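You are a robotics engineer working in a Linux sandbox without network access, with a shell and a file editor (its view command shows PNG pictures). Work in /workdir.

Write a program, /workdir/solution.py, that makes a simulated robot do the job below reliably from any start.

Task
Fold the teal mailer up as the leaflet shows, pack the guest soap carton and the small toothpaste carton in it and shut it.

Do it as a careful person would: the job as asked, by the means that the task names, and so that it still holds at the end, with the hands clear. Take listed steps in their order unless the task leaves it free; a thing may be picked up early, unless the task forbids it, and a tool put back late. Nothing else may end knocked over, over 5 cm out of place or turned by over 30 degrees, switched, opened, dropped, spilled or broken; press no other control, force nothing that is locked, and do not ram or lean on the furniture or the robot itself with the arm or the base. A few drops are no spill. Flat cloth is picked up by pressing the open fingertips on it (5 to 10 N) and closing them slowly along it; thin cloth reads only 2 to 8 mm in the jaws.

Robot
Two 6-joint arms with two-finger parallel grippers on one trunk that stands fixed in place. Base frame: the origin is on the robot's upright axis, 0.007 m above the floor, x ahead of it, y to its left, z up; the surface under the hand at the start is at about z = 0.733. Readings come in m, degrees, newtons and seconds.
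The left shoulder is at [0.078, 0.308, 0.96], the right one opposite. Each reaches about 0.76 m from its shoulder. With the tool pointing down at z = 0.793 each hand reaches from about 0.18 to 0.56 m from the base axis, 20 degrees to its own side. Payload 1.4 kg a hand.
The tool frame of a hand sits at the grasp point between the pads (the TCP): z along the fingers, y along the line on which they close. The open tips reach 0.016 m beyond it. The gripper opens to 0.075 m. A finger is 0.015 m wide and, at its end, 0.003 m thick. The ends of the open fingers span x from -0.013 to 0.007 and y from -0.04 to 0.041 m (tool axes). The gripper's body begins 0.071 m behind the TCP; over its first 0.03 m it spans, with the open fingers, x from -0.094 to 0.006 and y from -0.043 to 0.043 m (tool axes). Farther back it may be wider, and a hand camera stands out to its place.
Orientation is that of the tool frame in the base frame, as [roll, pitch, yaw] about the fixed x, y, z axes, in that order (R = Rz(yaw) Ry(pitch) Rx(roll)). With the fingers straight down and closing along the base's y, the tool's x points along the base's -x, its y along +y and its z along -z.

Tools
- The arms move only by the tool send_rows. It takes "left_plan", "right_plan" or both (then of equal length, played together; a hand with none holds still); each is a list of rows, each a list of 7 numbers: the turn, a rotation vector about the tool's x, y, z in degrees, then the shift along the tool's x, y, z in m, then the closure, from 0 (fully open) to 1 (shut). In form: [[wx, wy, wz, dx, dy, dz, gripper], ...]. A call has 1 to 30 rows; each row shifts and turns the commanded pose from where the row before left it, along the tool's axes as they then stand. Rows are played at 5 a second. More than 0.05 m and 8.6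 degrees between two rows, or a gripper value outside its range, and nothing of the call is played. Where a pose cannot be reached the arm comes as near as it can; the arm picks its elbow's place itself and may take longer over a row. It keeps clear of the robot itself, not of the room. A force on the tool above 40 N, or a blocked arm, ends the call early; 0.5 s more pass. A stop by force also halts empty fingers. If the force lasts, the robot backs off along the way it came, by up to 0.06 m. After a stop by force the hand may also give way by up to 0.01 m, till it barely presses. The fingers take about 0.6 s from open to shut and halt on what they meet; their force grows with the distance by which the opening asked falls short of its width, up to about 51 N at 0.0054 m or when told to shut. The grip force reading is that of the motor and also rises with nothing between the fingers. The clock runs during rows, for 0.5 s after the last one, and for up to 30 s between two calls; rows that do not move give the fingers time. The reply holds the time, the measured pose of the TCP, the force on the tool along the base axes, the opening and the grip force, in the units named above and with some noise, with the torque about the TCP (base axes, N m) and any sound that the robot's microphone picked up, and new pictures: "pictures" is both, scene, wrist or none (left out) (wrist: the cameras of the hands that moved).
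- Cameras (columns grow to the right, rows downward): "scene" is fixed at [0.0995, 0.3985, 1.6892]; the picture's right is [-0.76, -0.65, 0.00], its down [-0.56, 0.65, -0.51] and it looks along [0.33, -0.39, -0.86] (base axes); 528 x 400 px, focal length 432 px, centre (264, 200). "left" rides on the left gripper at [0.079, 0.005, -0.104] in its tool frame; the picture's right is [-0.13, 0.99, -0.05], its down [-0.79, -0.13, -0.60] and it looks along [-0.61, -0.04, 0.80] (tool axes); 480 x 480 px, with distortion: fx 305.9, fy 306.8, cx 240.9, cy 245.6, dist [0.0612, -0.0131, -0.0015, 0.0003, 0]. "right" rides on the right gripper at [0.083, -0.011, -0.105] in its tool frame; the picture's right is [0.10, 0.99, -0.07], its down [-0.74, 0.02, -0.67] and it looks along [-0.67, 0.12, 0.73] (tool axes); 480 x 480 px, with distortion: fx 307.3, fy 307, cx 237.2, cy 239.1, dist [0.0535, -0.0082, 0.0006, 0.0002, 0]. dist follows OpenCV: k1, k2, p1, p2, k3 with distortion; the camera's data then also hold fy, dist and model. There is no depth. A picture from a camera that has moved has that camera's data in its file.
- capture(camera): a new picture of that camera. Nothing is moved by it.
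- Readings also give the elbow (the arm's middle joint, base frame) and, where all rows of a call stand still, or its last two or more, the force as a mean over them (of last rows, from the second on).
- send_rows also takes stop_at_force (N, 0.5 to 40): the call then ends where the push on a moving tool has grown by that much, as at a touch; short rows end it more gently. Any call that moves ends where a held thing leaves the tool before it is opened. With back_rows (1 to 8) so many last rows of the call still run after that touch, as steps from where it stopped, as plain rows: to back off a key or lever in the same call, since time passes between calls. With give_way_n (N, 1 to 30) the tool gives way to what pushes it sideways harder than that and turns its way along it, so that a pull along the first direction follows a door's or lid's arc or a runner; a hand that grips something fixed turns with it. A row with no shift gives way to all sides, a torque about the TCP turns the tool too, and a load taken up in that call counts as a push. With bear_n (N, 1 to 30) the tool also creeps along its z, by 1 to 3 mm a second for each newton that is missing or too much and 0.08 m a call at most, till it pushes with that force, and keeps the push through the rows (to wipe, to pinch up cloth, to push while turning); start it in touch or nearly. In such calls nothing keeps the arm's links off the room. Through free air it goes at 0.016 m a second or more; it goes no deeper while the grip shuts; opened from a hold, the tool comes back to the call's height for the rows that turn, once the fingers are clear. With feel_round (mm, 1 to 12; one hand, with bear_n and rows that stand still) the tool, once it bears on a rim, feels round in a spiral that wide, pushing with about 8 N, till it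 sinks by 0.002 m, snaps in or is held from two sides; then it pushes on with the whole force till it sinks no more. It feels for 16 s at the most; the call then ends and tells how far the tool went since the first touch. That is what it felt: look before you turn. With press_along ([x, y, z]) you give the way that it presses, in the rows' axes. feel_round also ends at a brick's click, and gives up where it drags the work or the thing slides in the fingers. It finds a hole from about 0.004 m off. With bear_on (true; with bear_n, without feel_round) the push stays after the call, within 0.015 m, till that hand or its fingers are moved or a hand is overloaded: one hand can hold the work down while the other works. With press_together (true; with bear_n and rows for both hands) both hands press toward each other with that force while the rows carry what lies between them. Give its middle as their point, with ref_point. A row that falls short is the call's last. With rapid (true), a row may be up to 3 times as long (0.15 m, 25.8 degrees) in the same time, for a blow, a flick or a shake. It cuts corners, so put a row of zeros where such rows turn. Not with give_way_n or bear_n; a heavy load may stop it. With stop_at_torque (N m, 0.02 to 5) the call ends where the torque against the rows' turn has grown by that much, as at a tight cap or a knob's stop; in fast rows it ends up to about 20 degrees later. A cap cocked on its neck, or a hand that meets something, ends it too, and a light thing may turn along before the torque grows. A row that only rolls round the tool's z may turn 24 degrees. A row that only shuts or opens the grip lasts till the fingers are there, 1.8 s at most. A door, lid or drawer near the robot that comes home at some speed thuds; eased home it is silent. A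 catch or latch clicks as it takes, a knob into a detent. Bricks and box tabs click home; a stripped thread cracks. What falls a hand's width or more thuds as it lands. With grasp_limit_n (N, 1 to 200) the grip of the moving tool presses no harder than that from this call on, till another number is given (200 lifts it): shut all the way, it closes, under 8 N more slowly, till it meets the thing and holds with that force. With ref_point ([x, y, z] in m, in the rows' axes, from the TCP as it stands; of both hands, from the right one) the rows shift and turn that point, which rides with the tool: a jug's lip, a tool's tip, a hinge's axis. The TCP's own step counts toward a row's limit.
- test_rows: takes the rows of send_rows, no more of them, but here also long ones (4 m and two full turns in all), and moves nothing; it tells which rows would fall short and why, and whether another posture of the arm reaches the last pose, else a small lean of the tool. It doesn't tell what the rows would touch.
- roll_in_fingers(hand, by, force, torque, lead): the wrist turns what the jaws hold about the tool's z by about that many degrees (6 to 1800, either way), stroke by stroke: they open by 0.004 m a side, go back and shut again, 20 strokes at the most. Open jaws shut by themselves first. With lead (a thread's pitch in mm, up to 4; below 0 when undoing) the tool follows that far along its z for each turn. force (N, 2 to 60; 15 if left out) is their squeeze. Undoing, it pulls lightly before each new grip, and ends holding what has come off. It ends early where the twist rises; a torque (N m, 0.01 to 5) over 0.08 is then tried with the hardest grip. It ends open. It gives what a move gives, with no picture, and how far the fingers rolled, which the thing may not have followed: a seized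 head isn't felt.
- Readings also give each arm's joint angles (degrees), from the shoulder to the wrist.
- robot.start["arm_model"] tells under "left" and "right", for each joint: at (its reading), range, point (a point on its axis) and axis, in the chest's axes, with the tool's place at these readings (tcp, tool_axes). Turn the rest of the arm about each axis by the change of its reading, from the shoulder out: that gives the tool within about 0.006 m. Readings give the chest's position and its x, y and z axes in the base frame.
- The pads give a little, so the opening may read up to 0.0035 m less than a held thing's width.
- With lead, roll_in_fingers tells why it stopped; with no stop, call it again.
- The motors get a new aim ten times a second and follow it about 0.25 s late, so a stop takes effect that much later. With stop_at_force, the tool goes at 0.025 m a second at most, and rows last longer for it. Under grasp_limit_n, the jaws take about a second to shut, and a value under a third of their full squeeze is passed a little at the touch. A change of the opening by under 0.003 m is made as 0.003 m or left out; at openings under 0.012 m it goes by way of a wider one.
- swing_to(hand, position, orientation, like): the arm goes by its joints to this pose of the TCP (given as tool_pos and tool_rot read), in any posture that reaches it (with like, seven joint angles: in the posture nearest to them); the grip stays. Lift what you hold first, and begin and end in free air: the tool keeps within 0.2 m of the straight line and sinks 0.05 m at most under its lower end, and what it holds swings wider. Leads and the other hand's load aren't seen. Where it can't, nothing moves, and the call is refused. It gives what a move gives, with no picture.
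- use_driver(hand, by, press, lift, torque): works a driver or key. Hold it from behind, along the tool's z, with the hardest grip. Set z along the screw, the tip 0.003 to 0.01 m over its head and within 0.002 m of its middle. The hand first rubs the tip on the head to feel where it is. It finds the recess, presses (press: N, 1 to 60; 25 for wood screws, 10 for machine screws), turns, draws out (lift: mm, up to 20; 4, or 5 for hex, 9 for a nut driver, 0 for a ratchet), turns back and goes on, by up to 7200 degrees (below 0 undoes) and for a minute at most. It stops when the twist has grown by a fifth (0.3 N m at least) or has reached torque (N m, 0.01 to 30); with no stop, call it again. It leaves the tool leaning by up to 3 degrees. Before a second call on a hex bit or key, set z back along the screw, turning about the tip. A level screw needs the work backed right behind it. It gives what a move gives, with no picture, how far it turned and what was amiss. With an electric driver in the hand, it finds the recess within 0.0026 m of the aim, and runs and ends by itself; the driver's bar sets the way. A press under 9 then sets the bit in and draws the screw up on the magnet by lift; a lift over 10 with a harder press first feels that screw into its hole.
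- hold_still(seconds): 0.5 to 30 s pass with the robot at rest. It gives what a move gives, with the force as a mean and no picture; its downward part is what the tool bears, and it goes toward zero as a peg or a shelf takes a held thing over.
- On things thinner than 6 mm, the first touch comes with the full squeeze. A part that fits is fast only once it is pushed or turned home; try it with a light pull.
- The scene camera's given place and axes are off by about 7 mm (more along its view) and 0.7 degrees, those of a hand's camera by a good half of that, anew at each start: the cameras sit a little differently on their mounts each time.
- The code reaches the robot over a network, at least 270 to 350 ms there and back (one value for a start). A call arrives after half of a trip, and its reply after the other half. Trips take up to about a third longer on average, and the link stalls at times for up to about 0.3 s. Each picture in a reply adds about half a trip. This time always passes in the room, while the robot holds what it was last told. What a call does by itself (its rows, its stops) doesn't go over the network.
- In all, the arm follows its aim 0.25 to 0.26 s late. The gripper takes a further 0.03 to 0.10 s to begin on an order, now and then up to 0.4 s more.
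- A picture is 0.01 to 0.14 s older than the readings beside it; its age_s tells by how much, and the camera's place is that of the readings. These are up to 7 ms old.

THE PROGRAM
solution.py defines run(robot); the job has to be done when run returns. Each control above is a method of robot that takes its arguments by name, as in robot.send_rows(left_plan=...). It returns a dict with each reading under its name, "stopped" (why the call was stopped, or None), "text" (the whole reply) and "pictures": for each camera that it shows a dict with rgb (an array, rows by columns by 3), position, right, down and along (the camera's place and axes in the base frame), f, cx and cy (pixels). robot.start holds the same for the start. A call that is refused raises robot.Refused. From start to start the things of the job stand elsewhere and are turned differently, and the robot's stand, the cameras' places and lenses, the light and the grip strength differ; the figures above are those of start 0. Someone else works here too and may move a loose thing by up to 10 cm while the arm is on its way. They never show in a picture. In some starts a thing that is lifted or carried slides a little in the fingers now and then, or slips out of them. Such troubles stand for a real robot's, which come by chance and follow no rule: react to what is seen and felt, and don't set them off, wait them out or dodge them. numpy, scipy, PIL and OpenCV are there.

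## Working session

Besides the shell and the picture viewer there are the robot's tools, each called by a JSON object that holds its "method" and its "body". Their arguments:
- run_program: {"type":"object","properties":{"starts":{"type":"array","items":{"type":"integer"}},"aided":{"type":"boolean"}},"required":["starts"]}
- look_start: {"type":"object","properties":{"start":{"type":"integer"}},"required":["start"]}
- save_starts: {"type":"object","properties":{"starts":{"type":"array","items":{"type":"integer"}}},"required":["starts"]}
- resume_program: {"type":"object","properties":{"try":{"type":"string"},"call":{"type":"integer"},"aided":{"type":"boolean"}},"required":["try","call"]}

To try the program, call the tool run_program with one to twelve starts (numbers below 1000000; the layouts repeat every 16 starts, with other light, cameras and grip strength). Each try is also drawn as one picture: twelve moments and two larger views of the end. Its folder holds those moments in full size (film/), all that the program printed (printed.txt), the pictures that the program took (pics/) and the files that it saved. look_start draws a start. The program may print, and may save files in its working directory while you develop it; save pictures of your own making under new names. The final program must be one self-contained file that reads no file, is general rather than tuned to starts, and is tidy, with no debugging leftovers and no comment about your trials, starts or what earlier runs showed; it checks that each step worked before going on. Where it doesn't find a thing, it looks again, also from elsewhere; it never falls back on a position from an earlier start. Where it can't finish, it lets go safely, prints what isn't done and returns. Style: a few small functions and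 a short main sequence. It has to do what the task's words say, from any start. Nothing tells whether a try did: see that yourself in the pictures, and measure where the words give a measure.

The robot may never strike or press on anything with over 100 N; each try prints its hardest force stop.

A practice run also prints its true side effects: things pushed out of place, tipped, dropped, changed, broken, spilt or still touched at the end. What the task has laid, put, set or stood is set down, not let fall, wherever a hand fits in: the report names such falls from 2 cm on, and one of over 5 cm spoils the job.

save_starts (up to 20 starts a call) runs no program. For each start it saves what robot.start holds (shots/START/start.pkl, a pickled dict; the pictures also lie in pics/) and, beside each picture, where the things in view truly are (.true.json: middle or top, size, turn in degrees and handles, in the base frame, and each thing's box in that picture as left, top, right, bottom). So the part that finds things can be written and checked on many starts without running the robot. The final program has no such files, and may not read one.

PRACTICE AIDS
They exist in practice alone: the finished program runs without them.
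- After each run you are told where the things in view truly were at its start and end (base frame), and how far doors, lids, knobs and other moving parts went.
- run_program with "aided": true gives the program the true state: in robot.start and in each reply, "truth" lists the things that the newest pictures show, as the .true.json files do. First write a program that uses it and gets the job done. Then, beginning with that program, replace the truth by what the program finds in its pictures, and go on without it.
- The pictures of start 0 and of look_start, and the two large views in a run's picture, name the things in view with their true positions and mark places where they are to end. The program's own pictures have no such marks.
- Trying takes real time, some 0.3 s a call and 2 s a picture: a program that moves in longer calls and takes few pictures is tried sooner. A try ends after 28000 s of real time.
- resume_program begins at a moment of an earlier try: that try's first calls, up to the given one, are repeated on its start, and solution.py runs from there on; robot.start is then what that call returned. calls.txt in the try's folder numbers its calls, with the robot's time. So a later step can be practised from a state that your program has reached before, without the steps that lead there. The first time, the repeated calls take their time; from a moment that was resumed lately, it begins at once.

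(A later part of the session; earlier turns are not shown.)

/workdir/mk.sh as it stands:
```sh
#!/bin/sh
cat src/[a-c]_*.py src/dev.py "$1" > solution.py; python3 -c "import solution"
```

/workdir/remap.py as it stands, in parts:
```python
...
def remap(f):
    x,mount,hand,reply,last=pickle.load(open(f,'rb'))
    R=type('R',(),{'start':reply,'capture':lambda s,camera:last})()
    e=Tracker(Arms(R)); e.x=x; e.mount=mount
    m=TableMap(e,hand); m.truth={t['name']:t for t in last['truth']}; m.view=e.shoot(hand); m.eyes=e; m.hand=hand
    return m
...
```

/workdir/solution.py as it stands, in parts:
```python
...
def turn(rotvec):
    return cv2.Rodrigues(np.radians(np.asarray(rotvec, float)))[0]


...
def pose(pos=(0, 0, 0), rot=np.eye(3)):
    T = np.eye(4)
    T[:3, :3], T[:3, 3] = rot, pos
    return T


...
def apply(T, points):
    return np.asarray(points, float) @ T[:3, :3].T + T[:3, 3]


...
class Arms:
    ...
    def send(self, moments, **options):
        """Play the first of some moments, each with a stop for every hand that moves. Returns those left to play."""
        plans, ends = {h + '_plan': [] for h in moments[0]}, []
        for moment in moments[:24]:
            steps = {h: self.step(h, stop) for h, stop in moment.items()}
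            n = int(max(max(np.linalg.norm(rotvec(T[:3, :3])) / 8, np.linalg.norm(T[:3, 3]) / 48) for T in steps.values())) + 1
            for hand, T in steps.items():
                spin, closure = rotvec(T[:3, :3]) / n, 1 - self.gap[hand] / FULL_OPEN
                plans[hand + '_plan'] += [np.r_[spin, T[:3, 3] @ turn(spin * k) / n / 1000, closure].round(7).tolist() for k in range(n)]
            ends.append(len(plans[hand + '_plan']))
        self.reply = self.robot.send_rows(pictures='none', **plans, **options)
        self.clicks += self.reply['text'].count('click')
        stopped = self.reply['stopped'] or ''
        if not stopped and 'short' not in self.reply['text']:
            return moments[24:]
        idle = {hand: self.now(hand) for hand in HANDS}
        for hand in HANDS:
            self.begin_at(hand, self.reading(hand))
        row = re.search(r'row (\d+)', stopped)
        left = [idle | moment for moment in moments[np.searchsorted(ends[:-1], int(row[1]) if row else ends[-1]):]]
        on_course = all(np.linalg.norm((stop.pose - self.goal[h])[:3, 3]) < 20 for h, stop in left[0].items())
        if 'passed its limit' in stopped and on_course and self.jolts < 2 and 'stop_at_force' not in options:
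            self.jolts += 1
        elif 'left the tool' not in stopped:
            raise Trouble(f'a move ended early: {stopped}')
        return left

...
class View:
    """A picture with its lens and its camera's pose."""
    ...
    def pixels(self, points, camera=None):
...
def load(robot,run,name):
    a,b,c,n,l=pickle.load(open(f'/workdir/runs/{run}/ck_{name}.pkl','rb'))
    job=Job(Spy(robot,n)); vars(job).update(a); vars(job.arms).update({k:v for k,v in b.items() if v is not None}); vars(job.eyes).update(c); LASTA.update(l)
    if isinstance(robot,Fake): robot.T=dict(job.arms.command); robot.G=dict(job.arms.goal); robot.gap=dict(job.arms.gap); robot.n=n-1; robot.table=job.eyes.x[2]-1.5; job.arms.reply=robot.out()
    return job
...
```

View /workdir/v/a.png

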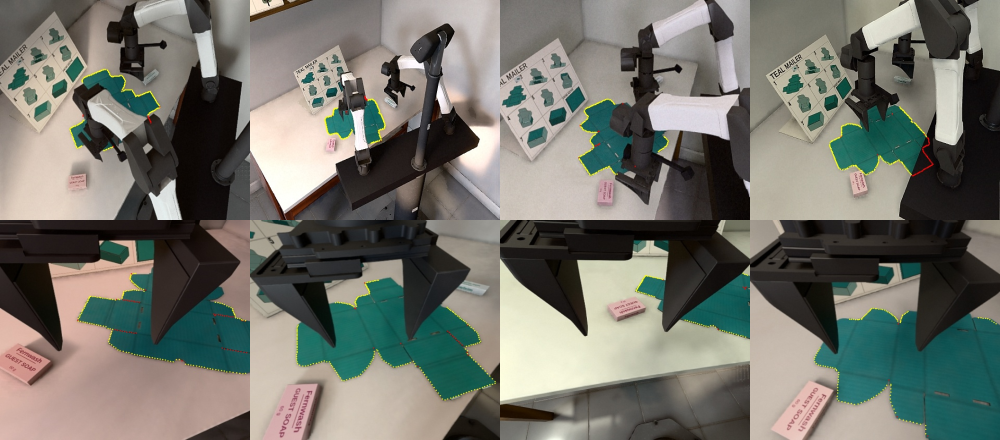

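```bash
cd /workdir && cat > t54.py <<'E'
from solution import *
P=builtins.print
def rect(v,c,yaw,step=1.2):
    T=pose(c,turn([0,0,yaw])@turn([-32,0,0])); g=np.mgrid[-190:190:step,:1,160:-160:-step].T[:,0]
    return cv2.remap(np.uint8(v.rgb),np.float32(v.pixels(apply(T,g))),None,cv2.INTER_CUBIC)
def view(n): return View('scene',pickle.load(open(f'shots/{n}/start.pkl','rb'))['pictures']['scene'])
ref=rect(view(3),[733,117,872],-83); sift=cv2.SIFT_create(contrastThreshold=.01); g=lambda a:cv2.cvtColor(a,cv2.COLOR_RGB2GRAY)
k0,d0=sift.detectAndCompute(g(ref),None); T=[]
for n in sorted(map(int,os.listdir('shots'))):
    v=view(n); best=(0,)
    for y in -120,0,120:
        im=rect(v,[800,y,872],-90); k,d=sift.detectAndCompute(g(im),None)
        m=[a for a,b in cv2.BFMatcher().knnMatch(d,d0,k=2) if a.distance<.85*b.distance]
        if len(m)>8:
            H,i=cv2.findHomography(np.float32([k[a.queryIdx].pt for a in m]),np.float32([k0[a.trainIdx].pt for a in m]),cv2.RANSAC,3)
            if H is not None and i.sum()>best[0]: best=(i.sum(),cv2.warpPerspective(im,H,ref.shape[1::-1]))
    if best[0]>12:
        t=best[1][55:190,20:300].copy(); cv2.putText(t,str(n),(2,14),0,.5,(255,0,0),1); T.append(t)
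P(len(T)); T=T[:24]; T+=[T[0]*0]*(-len(T)%4)
cv2.imwrite('v/a.png',np.vstack([np.hstack(T[i:i+4]) for i in range(0,len(T),4)])[...,::-1])
E
python3 t54.py
```

```text
36
```

View /workdir/v/a.png

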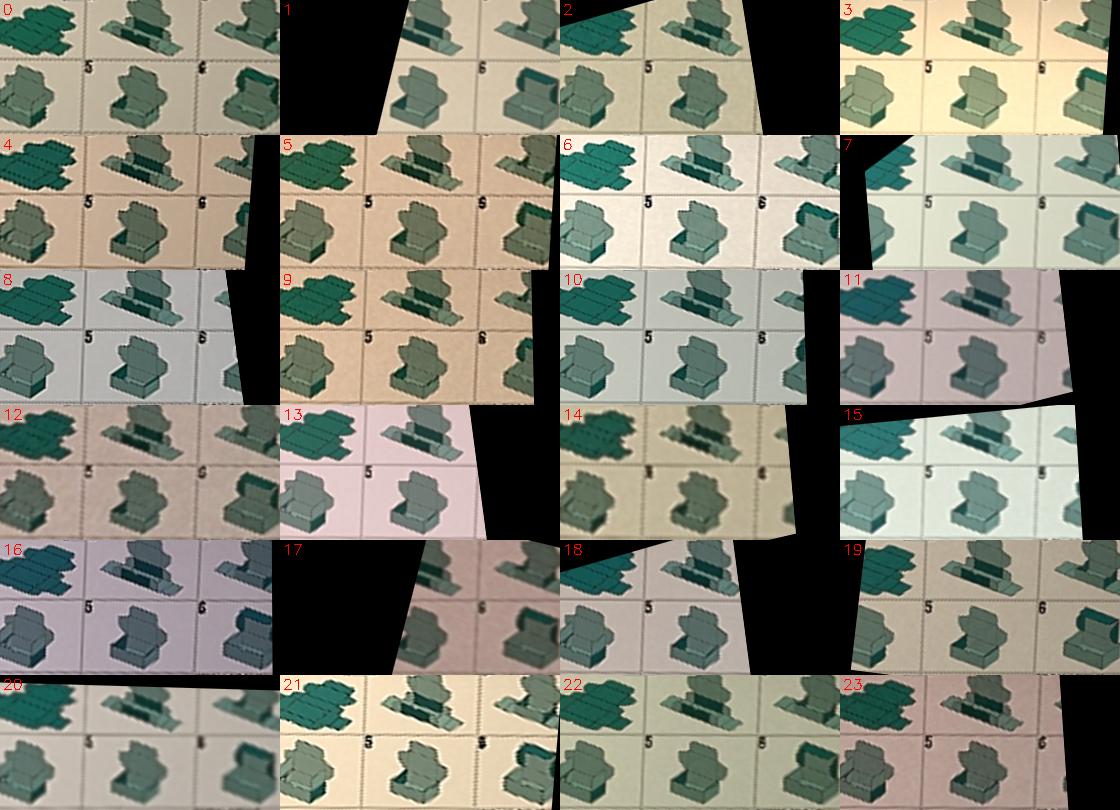

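```bash
cd /workdir; ./mk.sh all.py; tail -2 solution.py
```

```text
def main(robot):
    steps(Job(Spy(robot)))
```

{"method": "run_program", "body": {"starts": [74,75,76,77,78,79,82,84,90,91,94,95], "aided": true}}

```text
start 74: the program ran to its end; ended at 922 s after 438 calls; force stops 0; side effects: none; picture: runs/091_start74/film.png
truly, at the start (base frame, m): teal mailer middle [0.388, -0.058, 0.732], turned -64.0 degrees; guest soap carton middle [0.424, 0.211, 0.74], turned 70.0 degrees; teal mailer inside top [0.392, -0.057, 0.733], turned -64.0 degrees; small toothpaste carton middle [0.383, -0.399, 0.741], turned -125.0 degrees; teal mailer right front ear middle [0.361, -0.2, 0.732], turned to -0.0 degrees (shut 90.0, open 0.0); teal mailer front wall middle [0.309, -0.097, 0.732], turned to 0.0 degrees (shut 90.0, open 0.0); teal mailer right outer wall middle [0.443, -0.171, 0.732], turned to -0.0 degrees (shut 90.0, open 0.0); teal mailer right wall top middle [0.458, -0.202, 0.732], turned to 0.0 degrees (shut 90.0, open 0.0); teal mailer right inner wall middle [0.473, -0.233, 0.732], turned to 0.0 degrees (shut 90.0, open 0.0); teal mailer right back ear middle [0.516, -0.124, 0.732], turned to 0.0 degrees (shut 90.0, open 0.0); teal mailer left front ear middle [0.26, 0.007, 0.732], turned to -0.0 degrees (shut 90.0, open 0.0); teal mailer back wall middle [0.467, -0.02, 0.732], turned to -0.0 degrees (shut 90.0, open 0.0); teal mailer left inner wall middle [0.303, 0.116, 0.732], turned to 0.0 degrees (shut 90.0, open 0.0); teal mailer left outer wall middle [0.333, 0.054, 0.732], turned to -0.0 degrees (shut 90.0, open 0.0); teal mailer left wall top middle [0.318, 0.085, 0.732], turned to 0.0 degrees (shut 90.0,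 open 0.0); teal mailer right lid wing middle [0.591, -0.076, 0.732], turned to 0.0 degrees (shut 90.0, open 0.0)
truly, at the end (base frame, m): teal mailer middle [0.415, -0.006, 0.732], turned -91.0 degrees; teal mailer right wall top middle [0.413, -0.096, 0.795], turned to 82.3 degrees (shut 90.0, open 0.0); teal mailer left wall top middle [0.418, 0.085, 0.795], turned to 87.2 degrees (shut 90.0, open 0.0); teal mailer right outer wall middle [0.413, -0.099, 0.763], turned to 89.6 degrees (shut 90.0, open 0.0); teal mailer left outer wall middle [0.418, 0.088, 0.763], turned to 89.6 degrees (shut 90.0, open 0.0); teal mailer right inner wall middle [0.413, -0.092, 0.765], turned to 97.0 degrees (shut 90.0, open 0.0); teal mailer left inner wall middle [0.418, 0.081, 0.764], turned to 92.2 degrees (shut 90.0, open 0.0); teal mailer lid middle [0.416, -0.006, 0.792], turned to 91.3 degrees (shut 90.0, open 0.0); teal mailer front wall middle [0.358, -0.004, 0.763], turned to 89.3 degrees (shut 90.0, open 0.0); mailer leaflet middle [0.773, -0.124, 0.863], turned -94.0 degrees
truly, parts that move: teal mailer right front ear turns from 90 (shut) to 0 (open) degrees: -0 at the start, -11.7 to 164.1 on the way, 89.5 at the end; teal mailer front wall turns from 90 (shut) to 0 (open) degrees: 0 at the start, 0 to 142 on the way, 89.3 at the end; teal mailer right outer wall turns from 90 (shut) to 0 (open) degrees: -0 at the start, -0 to 90.4 on the way, 89.6 at the end; teal mailer right wall top turns from 90 (shut) to 0 (open) degrees: 0 at the start, 0 to 98.3 on the way, 82.3 at the end; teal mailer right inner wall turns from 90 (shut) to 0 (open) degrees: 0 at the start, 0 to 111 on the way, 97 at the end; teal mailer right back ear turns from 90 (shut) to 0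 (open) degrees: 0 at the start, -16.2 to 153.3 on the way, 89.5 at the end; teal mailer left front ear turns from 90 (shut) to 0 (open) degrees: -0 at the start, -11.7 to 162.9 on the way, 89.5 at the end; teal mailer back wall turns from 90 (shut) to 0 (open) degrees: -0 at the start, -0 to 143.5 on the way, 91.1 at the end

start 75: the program ran to its end; ended at 1018 s after 474 calls; force stops 0; side effects: none; picture: runs/091_start75/film.png
truly, at the start (base frame, m): teal mailer middle [0.284, -0.149, 0.748], turned -91.0 degrees; guest soap carton middle [0.355, 0.168, 0.756], turned -138.0 degrees; teal mailer inside top [0.288, -0.149, 0.75], turned -91.0 degrees; small toothpaste carton middle [0.239, -0.553, 0.756], turned 106.0 degrees; teal mailer left wall top middle [0.288, 0.011, 0.748], turned to 0.0 degrees (shut 90.0, open 0.0); teal mailer left outer wall middle [0.287, -0.024, 0.748], turned to -0.0 degrees (shut 90.0, open 0.0); teal mailer left inner wall middle [0.288, 0.045, 0.748], turned to 0.0 degrees (shut 90.0, open 0.0); teal mailer left front ear middle [0.2, -0.032, 0.748], turned to -0.0 degrees (shut 90.0, open 0.0); teal mailer left back ear middle [0.373, -0.036, 0.748], turned to 0.0 degrees (shut 90.0, open 0.0); teal mailer right inner wall middle [0.28, -0.343, 0.748], turned to 0.0 degrees (shut 90.0, open 0.0); teal mailer right wall top middle [0.281, -0.309, 0.748], turned to 0.0 degrees (shut 90.0, open 0.0); teal mailer front wall middle [0.197, -0.147, 0.748], turned to 0.0 degrees (shut 90.0, open 0.0); teal mailer right outer wall middle [0.282, -0.274, 0.748], turned to -0.0 degrees (shut 90.0, open 0.0); teal mailer back wall middle [0.372, -0.151, 0.748], turned to -0.0 degrees (shut 90.0,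 open 0.0); teal mailer left lid wing middle [0.461, -0.047, 0.748], turned to 0.0 degrees (shut 90.0, open 0.0); teal mailer right back ear middle [0.369, -0.266, 0.748], turned to 0.0 degrees (shut 90.0, open 0.0)
truly, at the end (base frame, m): teal mailer middle [0.397, -0.016, 0.748], turned -93.0 degrees; teal mailer right wall top middle [0.393, -0.106, 0.812], turned to 83.0 degrees (shut 90.0, open 0.0); teal mailer left wall top middle [0.402, 0.074, 0.812], turned to 82.7 degrees (shut 90.0, open 0.0); teal mailer right outer wall middle [0.393, -0.109, 0.78], turned to 89.6 degrees (shut 90.0, open 0.0); teal mailer left outer wall middle [0.402, 0.078, 0.78], turned to 89.6 degrees (shut 90.0, open 0.0); teal mailer left inner wall middle [0.402, 0.07, 0.781], turned to 96.6 degrees (shut 90.0, open 0.0); teal mailer lid middle [0.398, -0.016, 0.809], turned to 91.4 degrees (shut 90.0, open 0.0); teal mailer front wall middle [0.341, -0.013, 0.779], turned to 89.4 degrees (shut 90.0, open 0.0); mailer leaflet middle [0.717, -0.131, 0.879], turned -103.0 degrees
truly, parts that move: teal mailer left wall top turns from 90 (shut) to 0 (open) degrees: 0 at the start, -1.2 to 99.4 on the way, 82.7 at the end; teal mailer left outer wall turns from 90 (shut) to 0 (open) degrees: -0 at the start, -0 to 90.4 on the way, 89.6 at the end; teal mailer left inner wall turns from 90 (shut) to 0 (open) degrees: 0 at the start, -1 to 110.5 on the way, 96.6 at the end; teal mailer left front ear turns from 90 (shut) to 0 (open) degrees: -0 at the start, -38.1 to 163.2 on the way, 89.5 at the end; teal mailer left back ear turns from 90 (shut) to 0 (open) degrees: 0 at the start, -8.2 to 151 on the way, 89.5 at the end; teal mailer right inner wall turns from 90 (shut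) to 0 (open) degrees: 0 at the start, 0 to 104.1 on the way, 96.3 at the end; teal mailer right wall top turns from 90 (shut) to 0 (open) degrees: 0 at the start, 0 to 99.5 on the way, 83 at the end; teal mailer front wall turns from 90 (shut) to 0 (open) degrees: 0 at the start, -1.1 to 150.8 on the way, 89.4 at the end

start 76: the program ran to its end; ended at 979 s after 455 calls; force stops 0; side effects: none; picture: runs/091_start76/film.png
truly, at the start (base frame, m): teal mailer middle [0.437, -0.099, 0.737], turned -102.0 degrees; guest soap carton middle [0.53, 0.239, 0.745], turned 87.0 degrees; teal mailer inside top [0.441, -0.099, 0.738], turned -102.0 degrees; small toothpaste carton middle [0.558, -0.36, 0.745], turned -51.0 degrees; teal mailer right inner wall middle [0.397, -0.289, 0.737], turned to 0.0 degrees (shut 90.0, open 0.0); teal mailer right wall top middle [0.404, -0.255, 0.737], turned to 0.0 degrees (shut 90.0, open 0.0); teal mailer right front ear middle [0.328, -0.193, 0.737], turned to -0.0 degrees (shut 90.0, open 0.0); teal mailer right outer wall middle [0.411, -0.221, 0.737], turned to -0.0 degrees (shut 90.0, open 0.0); teal mailer left inner wall middle [0.477, 0.091, 0.737], turned to 0.0 degrees (shut 90.0, open 0.0)
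truly, at the end (base frame, m): teal mailer middle [0.441, -0.005, 0.737], turned -100.0 degrees; teal mailer left wall top middle [0.456, 0.084, 0.8], turned to 82.5 degrees (shut 90.0, open 0.0); teal mailer right wall top middle [0.426, -0.094, 0.801], turned to 82.3 degrees (shut 90.0, open 0.0); teal mailer right outer wall middle [0.426, -0.097, 0.769], turned to 89.6 degrees (shut 90.0, open 0.0); teal mailer left outer wall middle [0.457, 0.087, 0.769], turned to 89.6 degrees (shut 90.0, open 0.0); teal mailer right inner wall middle [0.427, -0.09, 0.77], turned to 97.0 degrees (shut 90.0, open 0.0); teal mailer left inner wall middle [0.455, 0.08, 0.77], turned to 96.8 degrees (shut 90.0, open 0.0); teal mailer lid middle [0.442, -0.005, 0.798], turned to 91.5 degrees (shut 90.0, open 0.0); teal mailer front wall middle [0.385, 0.005, 0.768], turned to 89.4 degrees (shut 90.0, open 0.0); teal mailer back wall middle [0.496, -0.014, 0.769], turned to 91.0 degrees (shut 90.0, open 0.0)
truly, parts that move: teal mailer right inner wall turns from 90 (shut) to 0 (open) degrees: 0 at the start, 0 to 108.3 on the way, 97 at the end; teal mailer right wall top turns from 90 (shut) to 0 (open) degrees: 0 at the start, 0 to 99.3 on the way, 82.3 at the end; teal mailer right front ear turns from 90 (shut) to 0 (open) degrees: -0 at the start, -23.9 to 163.8 on the way, 89.5 at the end; teal mailer right outer wall turns from 90 (shut) to 0 (open) degrees: -0 at the start, -0 to 90.4 on the way, 89.6 at the end; teal mailer left inner wall turns from 90 (shut) to 0 (open) degrees: 0 at the start, 0 to 106.7 on the way, 96.8 at the end; teal mailer right back ear turns from 90 (shut) to 0 (open) degrees: 0 at the start, -14.9 to 153.7 on the way, 89.5 at the end; teal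 mailer right lid wing turns from 90 (shut) to 0 (open) degrees: 0 at the start, -0.2 to 172 on the way, 103.2 at the end; teal mailer front wall turns from 90 (shut) to 0 (open) degrees: 0 at the start, 0 to 146.6 on the way, 89.4 at the end

start 77: the program ran to its end; ended at 912 s after 425 calls; force stops 0; side effects: none; picture: runs/091_start77/film.png
truly, at the start (base frame, m): teal mailer middle [0.405, -0.054, 0.738], turned -95.0 degrees; guest soap carton middle [0.573, 0.145, 0.746], turned 154.0 degrees; teal mailer inside top [0.409, -0.055, 0.74], turned -95.0 degrees; small toothpaste carton middle [0.376, -0.484, 0.746], turned -82.0 degrees; teal mailer right front ear middle [0.308, -0.161, 0.738], turned to -0.0 degrees (shut 90.0, open 0.0); teal mailer right inner wall middle [0.387, -0.248, 0.738], turned to 0.0 degrees (shut 90.0, open 0.0); teal mailer right wall top middle [0.39, -0.214, 0.738], turned to 0.0 degrees (shut 90.0, open 0.0); teal mailer right outer wall middle [0.393, -0.179, 0.738], turned to -0.0 degrees (shut 90.0, open 0.0); teal mailer right back ear middle [0.48, -0.177, 0.738], turned to 0.0 degrees (shut 90.0, open 0.0); teal mailer front wall middle [0.317, -0.046, 0.738], turned to 0.0 degrees (shut 90.0, open 0.0); teal mailer back wall middle [0.493, -0.063, 0.738], turned to -0.0 degrees (shut 90.0, open 0.0); teal mailer right lid wing middle [0.569, -0.175, 0.738], turned to 0.0 degrees (shut 90.0, open 0.0); teal mailer left inner wall middle [0.423, 0.139, 0.738], turned to 0.0 degrees (shut 90.0, open 0.0); teal mailer left front ear middle [0.329, 0.068, 0.738], turned to -0.0 degrees (shut 90.0, open 0.0); teal mailer lid middle [0.579, -0.071, 0.738], turned to -0.0 degrees (shut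 90.0, open 0.0); teal mailer left wall top middle [0.42, 0.105, 0.738], turned to 0.0 degrees (shut 90.0, open 0.0)
truly, at the end (base frame, m): teal mailer middle [0.425, 0.0, 0.738], turned -91.0 degrees; teal mailer right wall top middle [0.425, -0.09, 0.802], turned to 82.8 degrees (shut 90.0, open 0.0); teal mailer left wall top middle [0.426, 0.09, 0.801], turned to 91.4 degrees (shut 90.0, open 0.0); teal mailer left outer wall middle [0.426, 0.094, 0.77], turned to 89.6 degrees (shut 90.0, open 0.0); teal mailer right outer wall middle [0.425, -0.093, 0.77], turned to 89.6 degrees (shut 90.0, open 0.0); teal mailer right inner wall middle [0.425, -0.086, 0.771], turned to 96.5 degrees (shut 90.0, open 0.0); teal mailer left inner wall middle [0.426, 0.087, 0.77], turned to 87.9 degrees (shut 90.0, open 0.0); teal mailer lid middle [0.426, 0.0, 0.799], turned to 91.3 degrees (shut 90.0, open 0.0); teal mailer front wall middle [0.369, 0.001, 0.77], turned to 89.3 degrees (shut 90.0, open 0.0); teal mailer back wall middle [0.481, 0.0, 0.77], turned to 91.1 degrees (shut 90.0, open 0.0)
truly, parts that move: teal mailer right front ear turns from 90 (shut) to 0 (open) degrees: -0 at the start, -27.5 to 164.8 on the way, 89.5 at the end; teal mailer right inner wall turns from 90 (shut) to 0 (open) degrees: 0 at the start, 0 to 110.2 on the way, 96.5 at the end; teal mailer right wall top turns from 90 (shut) to 0 (open) degrees: 0 at the start, 0 to 98.5 on the way, 82.8 at the end; teal mailer right outer wall turns from 90 (shut) to 0 (open) degrees: -0 at the start, -0 to 90.4 on the way, 89.6 at the end; teal mailer right back ear turns from 90 (shut) to 0 (open) degrees: 0 at the start, -14.9 to 154.2 on the way, 89.5 at the end; teal mailer front wall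 turns from 90 (shut) to 0 (open) degrees: 0 at the start, 0 to 147.8 on the way, 89.3 at the end; teal mailer back wall turns from 90 (shut) to 0 (open) degrees: -0 at the start, -0 to 143.2 on the way, 91.1 at the end; teal mailer right lid wing turns from 90 (shut) to 0 (open) degrees: 0 at the start, -0.8 to 172 on the way, 103.2 at the end

start 78: the program ran to its end; ended at 1002 s after 454 calls; force stops 0; side effects: none; picture: runs/091_start78/film.png
truly, at the start (base frame, m): teal mailer middle [0.328, -0.065, 0.746], turned -102.0 degrees; guest soap carton middle [0.439, 0.204, 0.754], turned -42.0 degrees; teal mailer inside top [0.332, -0.066, 0.748], turned -102.0 degrees; small toothpaste carton middle [0.293, -0.365, 0.754], turned 135.0 degrees; teal mailer left front ear middle [0.267, 0.066, 0.746], turned to -0.0 degrees (shut 90.0, open 0.0); teal mailer front wall middle [0.242, -0.047, 0.746], turned to 0.0 degrees (shut 90.0, open 0.0); teal mailer left outer wall middle [0.354, 0.058, 0.746], turned to -0.0 degrees (shut 90.0, open 0.0); teal mailer right wall top middle [0.295, -0.221, 0.746], turned to 0.0 degrees (shut 90.0, open 0.0); teal mailer left wall top middle [0.361, 0.092, 0.746], turned to 0.0 degrees (shut 90.0, open 0.0); teal mailer right inner wall middle [0.287, -0.255, 0.746], turned to 0.0 degrees (shut 90.0, open 0.0); teal mailer right outer wall middle [0.302, -0.187, 0.746], turned to -0.0 degrees (shut 90.0, open 0.0); teal mailer right back ear middle [0.389, -0.195, 0.746], turned to 0.0 degrees (shut 90.0, open 0.0); teal mailer left inner wall middle [0.368, 0.125, 0.746], turned to 0.0 degrees (shut 90.0, open 0.0); teal mailer right front ear middle [0.219, -0.159, 0.746], turned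 to -0.0 degrees (shut 90.0, open 0.0); teal mailer left back ear middle [0.436, 0.03, 0.746], turned to 0.0 degrees (shut 90.0, open 0.0); teal mailer back wall middle [0.414, -0.083, 0.746], turned to -0.0 degrees (shut 90.0, open 0.0)
truly, at the end (base frame, m): teal mailer middle [0.414, 0.008, 0.746], turned -87.0 degrees; teal mailer right wall top middle [0.419, -0.082, 0.81], turned to 82.7 degrees (shut 90.0, open 0.0); teal mailer left wall top middle [0.409, 0.098, 0.809], turned to 87.1 degrees (shut 90.0, open 0.0); teal mailer right outer wall middle [0.42, -0.086, 0.778], turned to 89.6 degrees (shut 90.0, open 0.0); teal mailer right inner wall middle [0.419, -0.078, 0.779], turned to 96.6 degrees (shut 90.0, open 0.0); teal mailer left outer wall middle [0.409, 0.101, 0.778], turned to 89.6 degrees (shut 90.0, open 0.0); teal mailer lid middle [0.415, 0.008, 0.807], turned to 91.3 degrees (shut 90.0, open 0.0); teal mailer front wall middle [0.357, 0.005, 0.777], turned to 89.3 degrees (shut 90.0, open 0.0); teal mailer back wall middle [0.47, 0.011, 0.778], turned to 91.1 degrees (shut 90.0, open 0.0); mailer leaflet middle [0.732, -0.12, 0.877], turned -104.0 degrees
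truly, parts that move: teal mailer left front ear turns from 90 (shut) to 0 (open) degrees: -0 at the start, -27.8 to 163.7 on the way, 89.5 at the end; teal mailer front wall turns from 90 (shut) to 0 (open) degrees: 0 at the start, 0 to 148.4 on the way, 89.3 at the end; teal mailer left outer wall turns from 90 (shut) to 0 (open) degrees: -0 at the start, -0 to 90.4 on the way, 89.6 at the end; teal mailer right wall top turns from 90 (shut) to 0 (open) degrees: 0 at the start, 0 to 98.5 on the way, 82.7 at the end; teal mailer left wall top turns from 90 (shut) to 0 (open) degrees: 0 at the start, 0 to 98.5 on the way, 87.1 at the end; teal mailer right inner wall turns from 90 (shut) to 0 (open) degrees: 0 at the start, 0 to 110.3 on the way, 96.6 at the end; teal mailer right outer wall turns from 90 (shut) to 0 (open) degrees: -0 at the start, -0 to 90.4 on the way, 89.6 at the end; teal mailer right back ear turns from 90 (shut) to 0 (open) degrees: 0 at the start, -14.5 to 157 on the way, 89.5 at the end

start 79: the program ran to its end; ended at 976 s after 461 calls; force stops 1, the hardest at 40 N; side effects: none; picture: runs/091_start79/film.png
truly, at the start (base frame, m): teal mailer middle [0.446, -0.034, 0.746], turned -134.0 degrees; guest soap carton middle [0.571, 0.29, 0.753], turned 164.0 degrees; teal mailer inside top [0.449, -0.037, 0.747], turned -134.0 degrees; small toothpaste carton middle [0.436, -0.338, 0.754], turned 107.0 degrees; teal mailer right wall top middle [0.334, -0.149, 0.746], turned to 0.0 degrees (shut 90.0, open 0.0); teal mailer right inner wall middle [0.311, -0.173, 0.746], turned to 0.0 degrees (shut 90.0, open 0.0); teal mailer right outer wall middle [0.359, -0.124, 0.746], turned to -0.0 degrees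 (shut 90.0, open 0.0); teal mailer right front ear middle [0.304, -0.056, 0.746], turned to -0.0 degrees (shut 90.0, open 0.0); teal mailer right back ear middle [0.428, -0.177, 0.746], turned to 0.0 degrees (shut 90.0, open 0.0); teal mailer front wall middle [0.383, 0.027, 0.746], turned to 0.0 degrees (shut 90.0, open 0.0); teal mailer back wall middle [0.509, -0.095, 0.746], turned to -0.0 degrees (shut 90.0, open 0.0); teal mailer right lid wing middle [0.498, -0.231, 0.746], turned to 0.0 degrees (shut 90.0, open 0.0); teal mailer lid middle [0.571, -0.155, 0.746], turned to -0.0 degrees (shut 90.0, open 0.0); teal mailer left front ear middle [0.464, 0.109, 0.746], turned to -0.0 degrees (shut 90.0, open 0.0); teal mailer left outer wall middle [0.533, 0.056, 0.746], turned to -0.0 degrees (shut 90.0, open 0.0); teal mailer left back ear middle [0.588, -0.012, 0.746], turned to 0.0 degrees (shut 90.0, open 0.0)
truly, at the end (base frame, m): teal mailer middle [0.436, -0.002, 0.746], turned -86.0 degrees; teal mailer right wall top middle [0.443, -0.092, 0.809], turned to 81.3 degrees (shut 90.0, open 0.0); teal mailer left wall top middle [0.429, 0.088, 0.809], turned to 87.2 degrees (shut 90.0, open 0.0); teal mailer right outer wall middle [0.443, -0.096, 0.778], turned to 89.6 degrees (shut 90.0, open 0.0); teal mailer left outer wall middle [0.429, 0.091, 0.778], turned to 89.6 degrees (shut 90.0, open 0.0); teal mailer right inner wall middle [0.443, -0.089, 0.779], turned to 98.0 degrees (shut 90.0, open 0.0); teal mailer left inner wall middle [0.429, 0.084, 0.778], turned to 92.1 degrees (shut 90.0, open 0.0); teal mailer lid middle [0.436, -0.002, 0.807], turned to 91.3 degrees (shut 90.0, open 0.0); teal mailer front wall middle [0.379, -0.007, 0.777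], turned to 89.3 degrees (shut 90.0, open 0.0)
truly, parts that move: teal mailer right wall top turns from 90 (shut) to 0 (open) degrees: 0 at the start, 0 to 98.5 on the way, 81.3 at the end; teal mailer right inner wall turns from 90 (shut) to 0 (open) degrees: 0 at the start, 0 to 111 on the way, 98 at the end; teal mailer right outer wall turns from 90 (shut) to 0 (open) degrees: -0 at the start, -0 to 90.4 on the way, 89.6 at the end; teal mailer right front ear turns from 90 (shut) to 0 (open) degrees: -0 at the start, -22 to 162.8 on the way, 89.5 at the end; teal mailer right back ear turns from 90 (shut) to 0 (open) degrees: 0 at the start, -16.8 to 156.2 on the way, 89.5 at the end; teal mailer front wall turns from 90 (shut) to 0 (open) degrees: 0 at the start, 0 to 145.9 on the way, 89.3 at the end; teal mailer back wall turns from 90 (shut) to 0 (open) degrees: -0 at the start, -0 to 143.8 on the way, 91.1 at the end; teal mailer right lid wing turns from 90 (shut) to 0 (open) degrees: 0 at the start, -1.4 to 172 on the way, 103.2 at the end

start 82: the program ran to its end; ended at 973 s after 458 calls; force stops 0; side effects: none; picture: runs/091_start82/film.png
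truly, at the start (base frame, m): teal mailer middle [0.47, -0.225, 0.75], turned -137.0 degrees; guest soap carton middle [0.525, 0.029, 0.758], turned 96.0 degrees; teal mailer inside top [0.473, -0.227, 0.751], turned -137.0 degrees; small toothpaste carton middle [0.374, -0.641, 0.759], turned -125.0 degrees; teal mailer right inner wall middle [0.329, -0.358, 0.75], turned to 0.0 degrees (shut 90.0, open 0.0); teal mailer right wall top middle [0.354, -0.334, 0.75], turned to 0.0 degrees (shut 90.0, open 0.0); teal mailer right outer wall middle [0.379, -0.31, 0.75], turned to -0.0 degrees (shut 90.0, open 0.0); teal mailer right back ear middle [0.446, -0.366, 0.75], turned to 0.0 degrees (shut 90.0, open 0.0); teal mailer right front ear middle [0.327, -0.241, 0.75], turned to -0.0 degrees (shut 90.0, open 0.0); teal mailer right lid wing middle [0.514, -0.424, 0.75], turned to 0.0 degrees (shut 90.0, open 0.0)
truly, at the end (base frame, m): teal mailer middle [0.404, 0.0, 0.75], turned -84.0 degrees; teal mailer right wall top middle [0.414, -0.089, 0.813], turned to 83.6 degrees (shut 90.0, open 0.0); teal mailer left wall top middle [0.395, 0.09, 0.813], turned to 82.8 degrees (shut 90.0, open 0.0); teal mailer right outer wall middle [0.415, -0.093, 0.781], turned to 89.6 degrees (shut 90.0, open 0.0); teal mailer right inner wall middle [0.414, -0.086, 0.782], turned to 95.7 degrees (shut 90.0, open 0.0); teal mailer left outer wall middle [0.394, 0.093, 0.781], turned to 89.6 degrees (shut 90.0, open 0.0); teal mailer lid middle [0.405, 0.0, 0.81], turned to 91.3 degrees (shut 90.0, open 0.0); teal mailer front wall middle [0.348, -0.006, 0.781], turned to 89.3 degrees (shut 90.0, open 0.0)
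truly, parts that move: teal mailer right inner wall turns from 90 (shut) to 0 (open) degrees: 0 at the start, 0 to 111 on the way, 95.7 at the end; teal mailer right wall top turns from 90 (shut) to 0 (open) degrees: 0 at the start, 0 to 98.4 on the way, 83.6 at the end; teal mailer right outer wall turns from 90 (shut) to 0 (open) degrees: -0 at the start, -0 to 90.4 on the way, 89.6 at the end; teal mailer right back ear turns from 90 (shut) to 0 (open) degrees: 0 at the start, -4.1 to 151.9 on the way, 89.5 at the end; teal mailer right front ear turns from 90 (shut) to 0 (open) degrees: -0 at the start, -23.2 to 164.3 on the way, 89.5 at the end; teal mailer right lid wing turns from 90 (shut) to 0 (open) degrees: 0 at the start, -0.7 to 172 on the way, 103.2 at the end; teal mailer back wall turns from 90 (shut) to 0 (open) degrees: -0 at the start, -0 to 143.6 on the way, 91.1 at the end; teal mailer front wall turns from 90 (shut) to 0 (open) degrees: 0 at the start, 0 to 146.4 on the way, 89.3 at the end

start 84: the program ran to its end; ended at 940 s after 443 calls; force stops 0; side effects: none; picture: runs/091_start84/film.png
truly, at the start (base frame, m): teal mailer middle [0.442, -0.177, 0.747], turned -98.0 degrees; guest soap carton middle [0.471, 0.2, 0.755], turned 47.0 degrees; teal mailer inside top [0.446, -0.178, 0.748], turned -98.0 degrees; small toothpaste carton middle [0.475, -0.546, 0.755], turned -32.0 degrees; teal mailer right inner wall middle [0.414, -0.369, 0.747], turned to 0.0 degrees (shut 90.0, open 0.0); teal mailer right front ear middle [0.34, -0.278, 0.747], turned to -0.0 degrees (shut 90.0, open 0.0); teal mailer right wall top middle [0.419, -0.335, 0.747], turned to 0.0 degrees (shut 90.0, open 0.0); teal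 mailer right outer wall middle [0.424, -0.301, 0.747], turned to -0.0 degrees (shut 90.0, open 0.0)
truly, at the end (base frame, m): teal mailer middle [0.409, -0.003, 0.747], turned -90.0 degrees; teal mailer right wall top middle [0.409, -0.093, 0.81], turned to 83.3 degrees (shut 90.0, open 0.0); teal mailer left wall top middle [0.409, 0.088, 0.81], turned to 83.7 degrees (shut 90.0, open 0.0); teal mailer right outer wall middle [0.409, -0.096, 0.779], turned to 89.6 degrees (shut 90.0, open 0.0); teal mailer left outer wall middle [0.409, 0.091, 0.779], turned to 89.6 degrees (shut 90.0, open 0.0); teal mailer left inner wall middle [0.409, 0.084, 0.78], turned to 95.6 degrees (shut 90.0, open 0.0); teal mailer lid middle [0.409, -0.003, 0.807], turned to 91.3 degrees (shut 90.0, open 0.0)
truly, parts that move: teal mailer right inner wall turns from 90 (shut) to 0 (open) degrees: 0 at the start, 0 to 111.1 on the way, 96 at the end; teal mailer right front ear turns from 90 (shut) to 0 (open) degrees: -0 at the start, -14.8 to 161.7 on the way, 89.5 at the end; teal mailer right wall top turns from 90 (shut) to 0 (open) degrees: 0 at the start, 0 to 98.6 on the way, 83.3 at the end; teal mailer right outer wall turns from 90 (shut) to 0 (open) degrees: -0 at the start, -0 to 90.4 on the way, 89.6 at the end; teal mailer right back ear turns from 90 (shut) to 0 (open) degrees: 0 at the start, -17.8 to 151.9 on the way, 89.5 at the end; teal mailer front wall turns from 90 (shut) to 0 (open) degrees: 0 at the start, 0 to 143.5 on the way, 89.3 at the end; teal mailer back wall turns from 90 (shut) to 0 (open) degrees: -0 at the start, -0 to 144.2 on the way, 91.1 at the end; teal mailer right lid wing turns from 90 (shut) to 0 (open) degrees: 0 at the start, -1.3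 to 172 on the way, 103.2 at the end

start 90: the program ran to its end; ended at 1057 s after 469 calls; force stops 0; side effects: none; picture: runs/091_start90/film.png
truly, at the start (base frame, m): teal mailer middle [0.388, -0.058, 0.732], turned -64.0 degrees; guest soap carton middle [0.424, 0.211, 0.74], turned 70.0 degrees; teal mailer inside top [0.392, -0.057, 0.733], turned -64.0 degrees; small toothpaste carton middle [0.383, -0.399, 0.741], turned -125.0 degrees; teal mailer right front ear middle [0.361, -0.2, 0.732], turned to -0.0 degrees (shut 90.0, open 0.0); teal mailer left wall top middle [0.318, 0.085, 0.732], turned to 0.0 degrees (shut 90.0, open 0.0); teal mailer left inner wall middle [0.303, 0.116, 0.732], turned to 0.0 degrees (shut 90.0, open 0.0); teal mailer left outer wall middle [0.333, 0.054, 0.732], turned to -0.0 degrees (shut 90.0, open 0.0); teal mailer front wall middle [0.309, -0.097, 0.732], turned to 0.0 degrees (shut 90.0, open 0.0); teal mailer right outer wall middle [0.443, -0.171, 0.732], turned to -0.0 degrees (shut 90.0, open 0.0); teal mailer right wall top middle [0.458, -0.202, 0.732], turned to 0.0 degrees (shut 90.0, open 0.0); teal mailer left back ear middle [0.416, 0.083, 0.732], turned to 0.0 degrees (shut 90.0, open 0.0); teal mailer left front ear middle [0.26, 0.007, 0.732], turned to -0.0 degrees (shut 90.0, open 0.0); teal mailer right inner wall middle [0.473, -0.233, 0.732], turned to 0.0 degrees (shut 90.0, open 0.0); teal mailer right back ear middle [0.516, -0.124, 0.732], turned to 0.0 degrees (shut 90.0, open 0.0); teal mailer left lid wing middle [0.499, 0.113, 0.732], turned to 0.0 degrees (shut 90.0, open 0.0)
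truly, at the end (base frame, m): teal mailer middle [0.421, -0.008, 0.732], turned -87.0 degrees; teal mailer left wall top middle [0.417, 0.082, 0.795], turned to 86.1 degrees (shut 90.0, open 0.0); teal mailer right wall top middle [0.425, -0.098, 0.795], turned to 83.4 degrees (shut 90.0, open 0.0); teal mailer left outer wall middle [0.416, 0.085, 0.763], turned to 89.6 degrees (shut 90.0, open 0.0); teal mailer right outer wall middle [0.426, -0.101, 0.763], turned to 89.6 degrees (shut 90.0, open 0.0); teal mailer right inner wall middle [0.425, -0.094, 0.765], turned to 95.9 degrees (shut 90.0, open 0.0); teal mailer lid middle [0.421, -0.008, 0.792], turned to 91.2 degrees (shut 90.0, open 0.0); teal mailer front wall middle [0.364, -0.011, 0.763], turned to 89.2 degrees (shut 90.0, open 0.0); mailer leaflet middle [0.773, -0.124, 0.863], turned -94.0 degrees
truly, parts that move: teal mailer right front ear turns from 90 (shut) to 0 (open) degrees: -0 at the start, -18 to 161.1 on the way, 89.5 at the end; teal mailer left wall top turns from 90 (shut) to 0 (open) degrees: 0 at the start, 0 to 99.3 on the way, 86.1 at the end; teal mailer left inner wall turns from 90 (shut) to 0 (open) degrees: 0 at the start, 0 to 108.1 on the way, 93.3 at the end; teal mailer left outer wall turns from 90 (shut) to 0 (open) degrees: -0 at the start, -0 to 90.4 on the way, 89.6 at the end; teal mailer front wall turns from 90 (shut) to 0 (open) degrees: 0 at the start, 0 to 144.4 on the way, 89.2 at the end; teal mailer right outer wall turns from 90 (shut) to 0 (open) degrees: -0 at the start, -0 to 90.4 on the way, 89.6 at the end; teal mailer right wall top turns from 90 (shut) to 0 (open) degrees: 0 at the start, 0 to 99.1 on the way, 83.4 at the end; teal mailer left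 back ear turns from 90 (shut) to 0 (open) degrees: 0 at the start, -14.2 to 151.9 on the way, 89.5 at the end

start 91: the program ran to its end; ended at 953 s after 447 calls; force stops 0; side effects: none; picture: runs/091_start91/film.png
truly, at the start (base frame, m): teal mailer middle [0.284, -0.149, 0.748], turned -91.0 degrees; guest soap carton middle [0.355, 0.168, 0.756], turned -138.0 degrees; teal mailer inside top [0.288, -0.149, 0.75], turned -91.0 degrees; small toothpaste carton middle [0.239, -0.553, 0.756], turned 106.0 degrees; teal mailer right wall top middle [0.281, -0.309, 0.748], turned to 0.0 degrees (shut 90.0, open 0.0); teal mailer right outer wall middle [0.282, -0.274, 0.748], turned to -0.0 degrees (shut 90.0, open 0.0); teal mailer right inner wall middle [0.28, -0.343, 0.748], turned to 0.0 degrees (shut 90.0, open 0.0); teal mailer right front ear middle [0.195, -0.262, 0.748], turned to -0.0 degrees (shut 90.0, open 0.0); teal mailer right back ear middle [0.369, -0.266, 0.748], turned to 0.0 degrees (shut 90.0, open 0.0); teal mailer front wall middle [0.197, -0.147, 0.748], turned to 0.0 degrees (shut 90.0, open 0.0); teal mailer back wall middle [0.372, -0.151, 0.748], turned to -0.0 degrees (shut 90.0, open 0.0); teal mailer right lid wing middle [0.457, -0.258, 0.748], turned to 0.0 degrees (shut 90.0, open 0.0); teal mailer lid middle [0.459, -0.153, 0.748], turned to -0.0 degrees (shut 90.0, open 0.0); teal mailer left front ear middle [0.2, -0.032, 0.748], turned to -0.0 degrees (shut 90.0, open 0.0); teal mailer left outer wall middle [0.287, -0.024, 0.748], turned to -0.0 degrees (shut 90.0, open 0.0); teal mailer left back ear middle [0.373, -0.036, 0.748], turned to 0.0 degrees (shut 90.0, open 0.0)
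truly, at the end (base frame, m): teal mailer middle [0.417, -0.013, 0.748], turned -93.0 degrees; teal mailer left wall top middle [0.422, 0.077, 0.811], turned to 89.5 degrees (shut 90.0, open 0.0); teal mailer right wall top middle [0.412, -0.103, 0.812], turned to 83.5 degrees (shut 90.0, open 0.0); teal mailer left outer wall middle [0.422, 0.081, 0.78], turned to 89.6 degrees (shut 90.0, open 0.0); teal mailer right outer wall middle [0.412, -0.106, 0.78], turned to 89.6 degrees (shut 90.0, open 0.0); teal mailer lid middle [0.417, -0.013, 0.809], turned to 91.3 degrees (shut 90.0, open 0.0); teal mailer front wall middle [0.36, -0.01, 0.779], turned to 89.3 degrees (shut 90.0, open 0.0); mailer leaflet middle [0.717, -0.131, 0.879], turned -103.0 degrees
truly, parts that move: teal mailer right wall top turns from 90 (shut) to 0 (open) degrees: 0 at the start, 0 to 98.8 on the way, 83.5 at the end; teal mailer right outer wall turns from 90 (shut) to 0 (open) degrees: -0 at the start, -0 to 90.4 on the way, 89.6 at the end; teal mailer right inner wall turns from 90 (shut) to 0 (open) degrees: 0 at the start, 0 to 104.5 on the way, 95.8 at the end; teal mailer right front ear turns from 90 (shut) to 0 (open) degrees: -0 at the start, -27.9 to 163.7 on the way, 89.5 at the end; teal mailer right back ear turns from 90 (shut) to 0 (open) degrees: 0 at the start, -16.2 to 153.1 on the way, 89.5 at the end; teal mailer front wall turns from 90 (shut) to 0 (open) degrees: 0 at the start, -0.8 to 148.4 on the way, 89.3 at the end; teal mailer back wall turns from 90 (shut) to 0 (open) degrees: -0 at the start, -0 to 143.5 on the way, 91.1 at the end; teal mailer right lid wing turns from 90 (shut) to 0 (open) degrees: 0 at the start, -0.5 to 172 on the way, 103.2 at the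 end

start 94: the program ran to its end; ended at 1000 s after 458 calls; force stops 0; side effects: none; picture: runs/091_start94/film.png
truly, at the start (base frame, m): teal mailer middle [0.328, -0.065, 0.746], turned -102.0 degrees; guest soap carton middle [0.439, 0.204, 0.754], turned -42.0 degrees; teal mailer inside top [0.332, -0.066, 0.748], turned -102.0 degrees; small toothpaste carton middle [0.293, -0.365, 0.754], turned 135.0 degrees; teal mailer left front ear middle [0.267, 0.066, 0.746], turned to -0.0 degrees (shut 90.0, open 0.0); teal mailer front wall middle [0.242, -0.047, 0.746], turned to 0.0 degrees (shut 90.0, open 0.0); teal mailer left outer wall middle [0.354, 0.058, 0.746], turned to -0.0 degrees (shut 90.0, open 0.0); teal mailer right outer wall middle [0.302, -0.187, 0.746], turned to -0.0 degrees (shut 90.0, open 0.0); teal mailer left wall top middle [0.361, 0.092, 0.746], turned to 0.0 degrees (shut 90.0, open 0.0); teal mailer right wall top middle [0.295, -0.221, 0.746], turned to 0.0 degrees (shut 90.0, open 0.0); teal mailer right front ear middle [0.219, -0.159, 0.746], turned to -0.0 degrees (shut 90.0, open 0.0); teal mailer left inner wall middle [0.368, 0.125, 0.746], turned to 0.0 degrees (shut 90.0, open 0.0); teal mailer right inner wall middle [0.287, -0.255, 0.746], turned to 0.0 degrees (shut 90.0, open 0.0); teal mailer right back ear middle [0.389, -0.195, 0.746], turned to 0.0 degrees (shut 90.0, open 0.0); teal mailer left back ear middle [0.436, 0.03, 0.746], turned to 0.0 degrees (shut 90.0, open 0.0); teal mailer back wall middle [0.414, -0.083, 0.746], turned to -0.0 degrees (shut 90.0, open 0.0)
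truly, at the end (base frame, m): teal mailer middle [0.414, 0.007, 0.746], turned -89.0 degrees; teal mailer right wall top middle [0.415, -0.083, 0.81], turned to 83.3 degrees (shut 90.0, open 0.0); teal mailer left wall top middle [0.412, 0.097, 0.809], turned to 88.2 degrees (shut 90.0, open 0.0); teal mailer right outer wall middle [0.415, -0.087, 0.778], turned to 89.6 degrees (shut 90.0, open 0.0); teal mailer left outer wall middle [0.412, 0.1, 0.778], turned to 89.6 degrees (shut 90.0, open 0.0); teal mailer right inner wall middle [0.415, -0.08, 0.779], turned to 96.0 degrees (shut 90.0, open 0.0); teal mailer lid middle [0.414, 0.007, 0.807], turned to 91.3 degrees (shut 90.0, open 0.0); teal mailer front wall middle [0.357, 0.006, 0.777], turned to 89.2 degrees (shut 90.0, open 0.0); mailer leaflet middle [0.732, -0.12, 0.877], turned -104.0 degrees
truly, parts that move: teal mailer left front ear turns from 90 (shut) to 0 (open) degrees: -0 at the start, -27.8 to 164.3 on the way, 89.5 at the end; teal mailer front wall turns from 90 (shut) to 0 (open) degrees: 0 at the start, 0 to 148.2 on the way, 89.2 at the end; teal mailer left outer wall turns from 90 (shut) to 0 (open) degrees: -0 at the start, -0 to 90.4 on the way, 89.6 at the end; teal mailer right outer wall turns from 90 (shut) to 0 (open) degrees: -0 at the start, -0 to 90.4 on the way, 89.6 at the end; teal mailer left wall top turns from 90 (shut) to 0 (open) degrees: 0 at the start, 0 to 99.5 on the way, 88.2 at the end; teal mailer right wall top turns from 90 (shut) to 0 (open) degrees: 0 at the start, 0 to 99.4 on the way, 83.3 at the end; teal mailer right front ear turns from 90 (shut) to 0 (open) degrees: -0 at the start, -27.8 to 164 on the way, 89.5 at the end; teal mailer left inner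 wall turns from 90 (shut) to 0 (open) degrees: 0 at the start, 0 to 108.3 on the way, 91.1 at the end

start 95: the program ran to its end; ended at 1060 s after 489 calls; force stops 0; side effects: none; picture: runs/091_start95/film.png
truly, at the start (base frame, m): teal mailer middle [0.446, -0.034, 0.746], turned -134.0 degrees; guest soap carton middle [0.571, 0.29, 0.753], turned 164.0 degrees; teal mailer inside top [0.449, -0.037, 0.747], turned -134.0 degrees; small toothpaste carton middle [0.436, -0.338, 0.754], turned 107.0 degrees; teal mailer right wall top middle [0.334, -0.149, 0.746], turned to 0.0 degrees (shut 90.0, open 0.0); teal mailer right inner wall middle [0.311, -0.173, 0.746], turned to 0.0 degrees (shut 90.0, open 0.0); teal mailer right outer wall middle [0.359, -0.124, 0.746], turned to -0.0 degrees (shut 90.0, open 0.0); teal mailer right front ear middle [0.304, -0.056, 0.746], turned to -0.0 degrees (shut 90.0, open 0.0); teal mailer right back ear middle [0.428, -0.177, 0.746], turned to 0.0 degrees (shut 90.0, open 0.0); teal mailer front wall middle [0.383, 0.027, 0.746], turned to 0.0 degrees (shut 90.0, open 0.0); teal mailer left front ear middle [0.464, 0.109, 0.746], turned to -0.0 degrees (shut 90.0, open 0.0); teal mailer back wall middle [0.509, -0.095, 0.746], turned to -0.0 degrees (shut 90.0, open 0.0); teal mailer right lid wing middle [0.498, -0.231, 0.746], turned to 0.0 degrees (shut 90.0, open 0.0); teal mailer left outer wall middle [0.533, 0.056, 0.746], turned to -0.0 degrees (shut 90.0, open 0.0); teal mailer lid middle [0.571, -0.155, 0.746], turned to -0.0 degrees (shut 90.0, open 0.0); teal mailer left wall top middle [0.557, 0.081, 0.746], turned to 0.0 degrees (shut 90.0, open 0.0)
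truly, at the end (base frame, m): teal mailer middle [0.439, 0.003, 0.746], turned -85.0 degrees; teal mailer left wall top middle [0.431, 0.093, 0.809], turned to 85.2 degrees (shut 90.0, open 0.0); teal mailer right wall top middle [0.447, -0.087, 0.809], turned to 83.4 degrees (shut 90.0, open 0.0); teal mailer left outer wall middle [0.431, 0.097, 0.778], turned to 89.6 degrees (shut 90.0, open 0.0); teal mailer right outer wall middle [0.447, -0.09, 0.778], turned to 89.6 degrees (shut 90.0, open 0.0); teal mailer left inner wall middle [0.432, 0.089, 0.778], turned to 94.1 degrees (shut 90.0, open 0.0); teal mailer right inner wall middle [0.447, -0.083, 0.779], turned to 95.9 degrees (shut 90.0, open 0.0); teal mailer lid middle [0.439, 0.003, 0.807], turned to 91.3 degrees (shut 90.0, open 0.0); teal mailer back wall middle [0.495, 0.008, 0.778], turned to 91.1 degrees (shut 90.0, open 0.0)
truly, parts that move: teal mailer right wall top turns from 90 (shut) to 0 (open) degrees: 0 at the start, 0 to 98.1 on the way, 83.4 at the end; teal mailer right inner wall turns from 90 (shut) to 0 (open) degrees: 0 at the start, 0 to 107.1 on the way, 95.9 at the end; teal mailer right outer wall turns from 90 (shut) to 0 (open) degrees: -0 at the start, -0 to 90.4 on the way, 89.6 at the end; teal mailer right front ear turns from 90 (shut) to 0 (open) degrees: -0 at the start, -21.6 to 159.9 on the way, 89.5 at the end; teal mailer right back ear turns from 90 (shut) to 0 (open) degrees: 0 at the start, -18.9 to 153.6 on the way, 89.5 at the end; teal mailer front wall turns from 90 (shut) to 0 (open) degrees: 0 at the start, -0.4 to 145.8 on the way, 89.3 at the end; teal mailer left front ear turns from 90 (shut) to 0 (open) degrees: -0 at the start, -21.6 to 163.6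 on the way, 89.5 at the end; teal mailer back wall turns from 90 (shut) to 0 (open) degrees: -0 at the start, -0 to 144.6 on the way, 91.1 at the end
```

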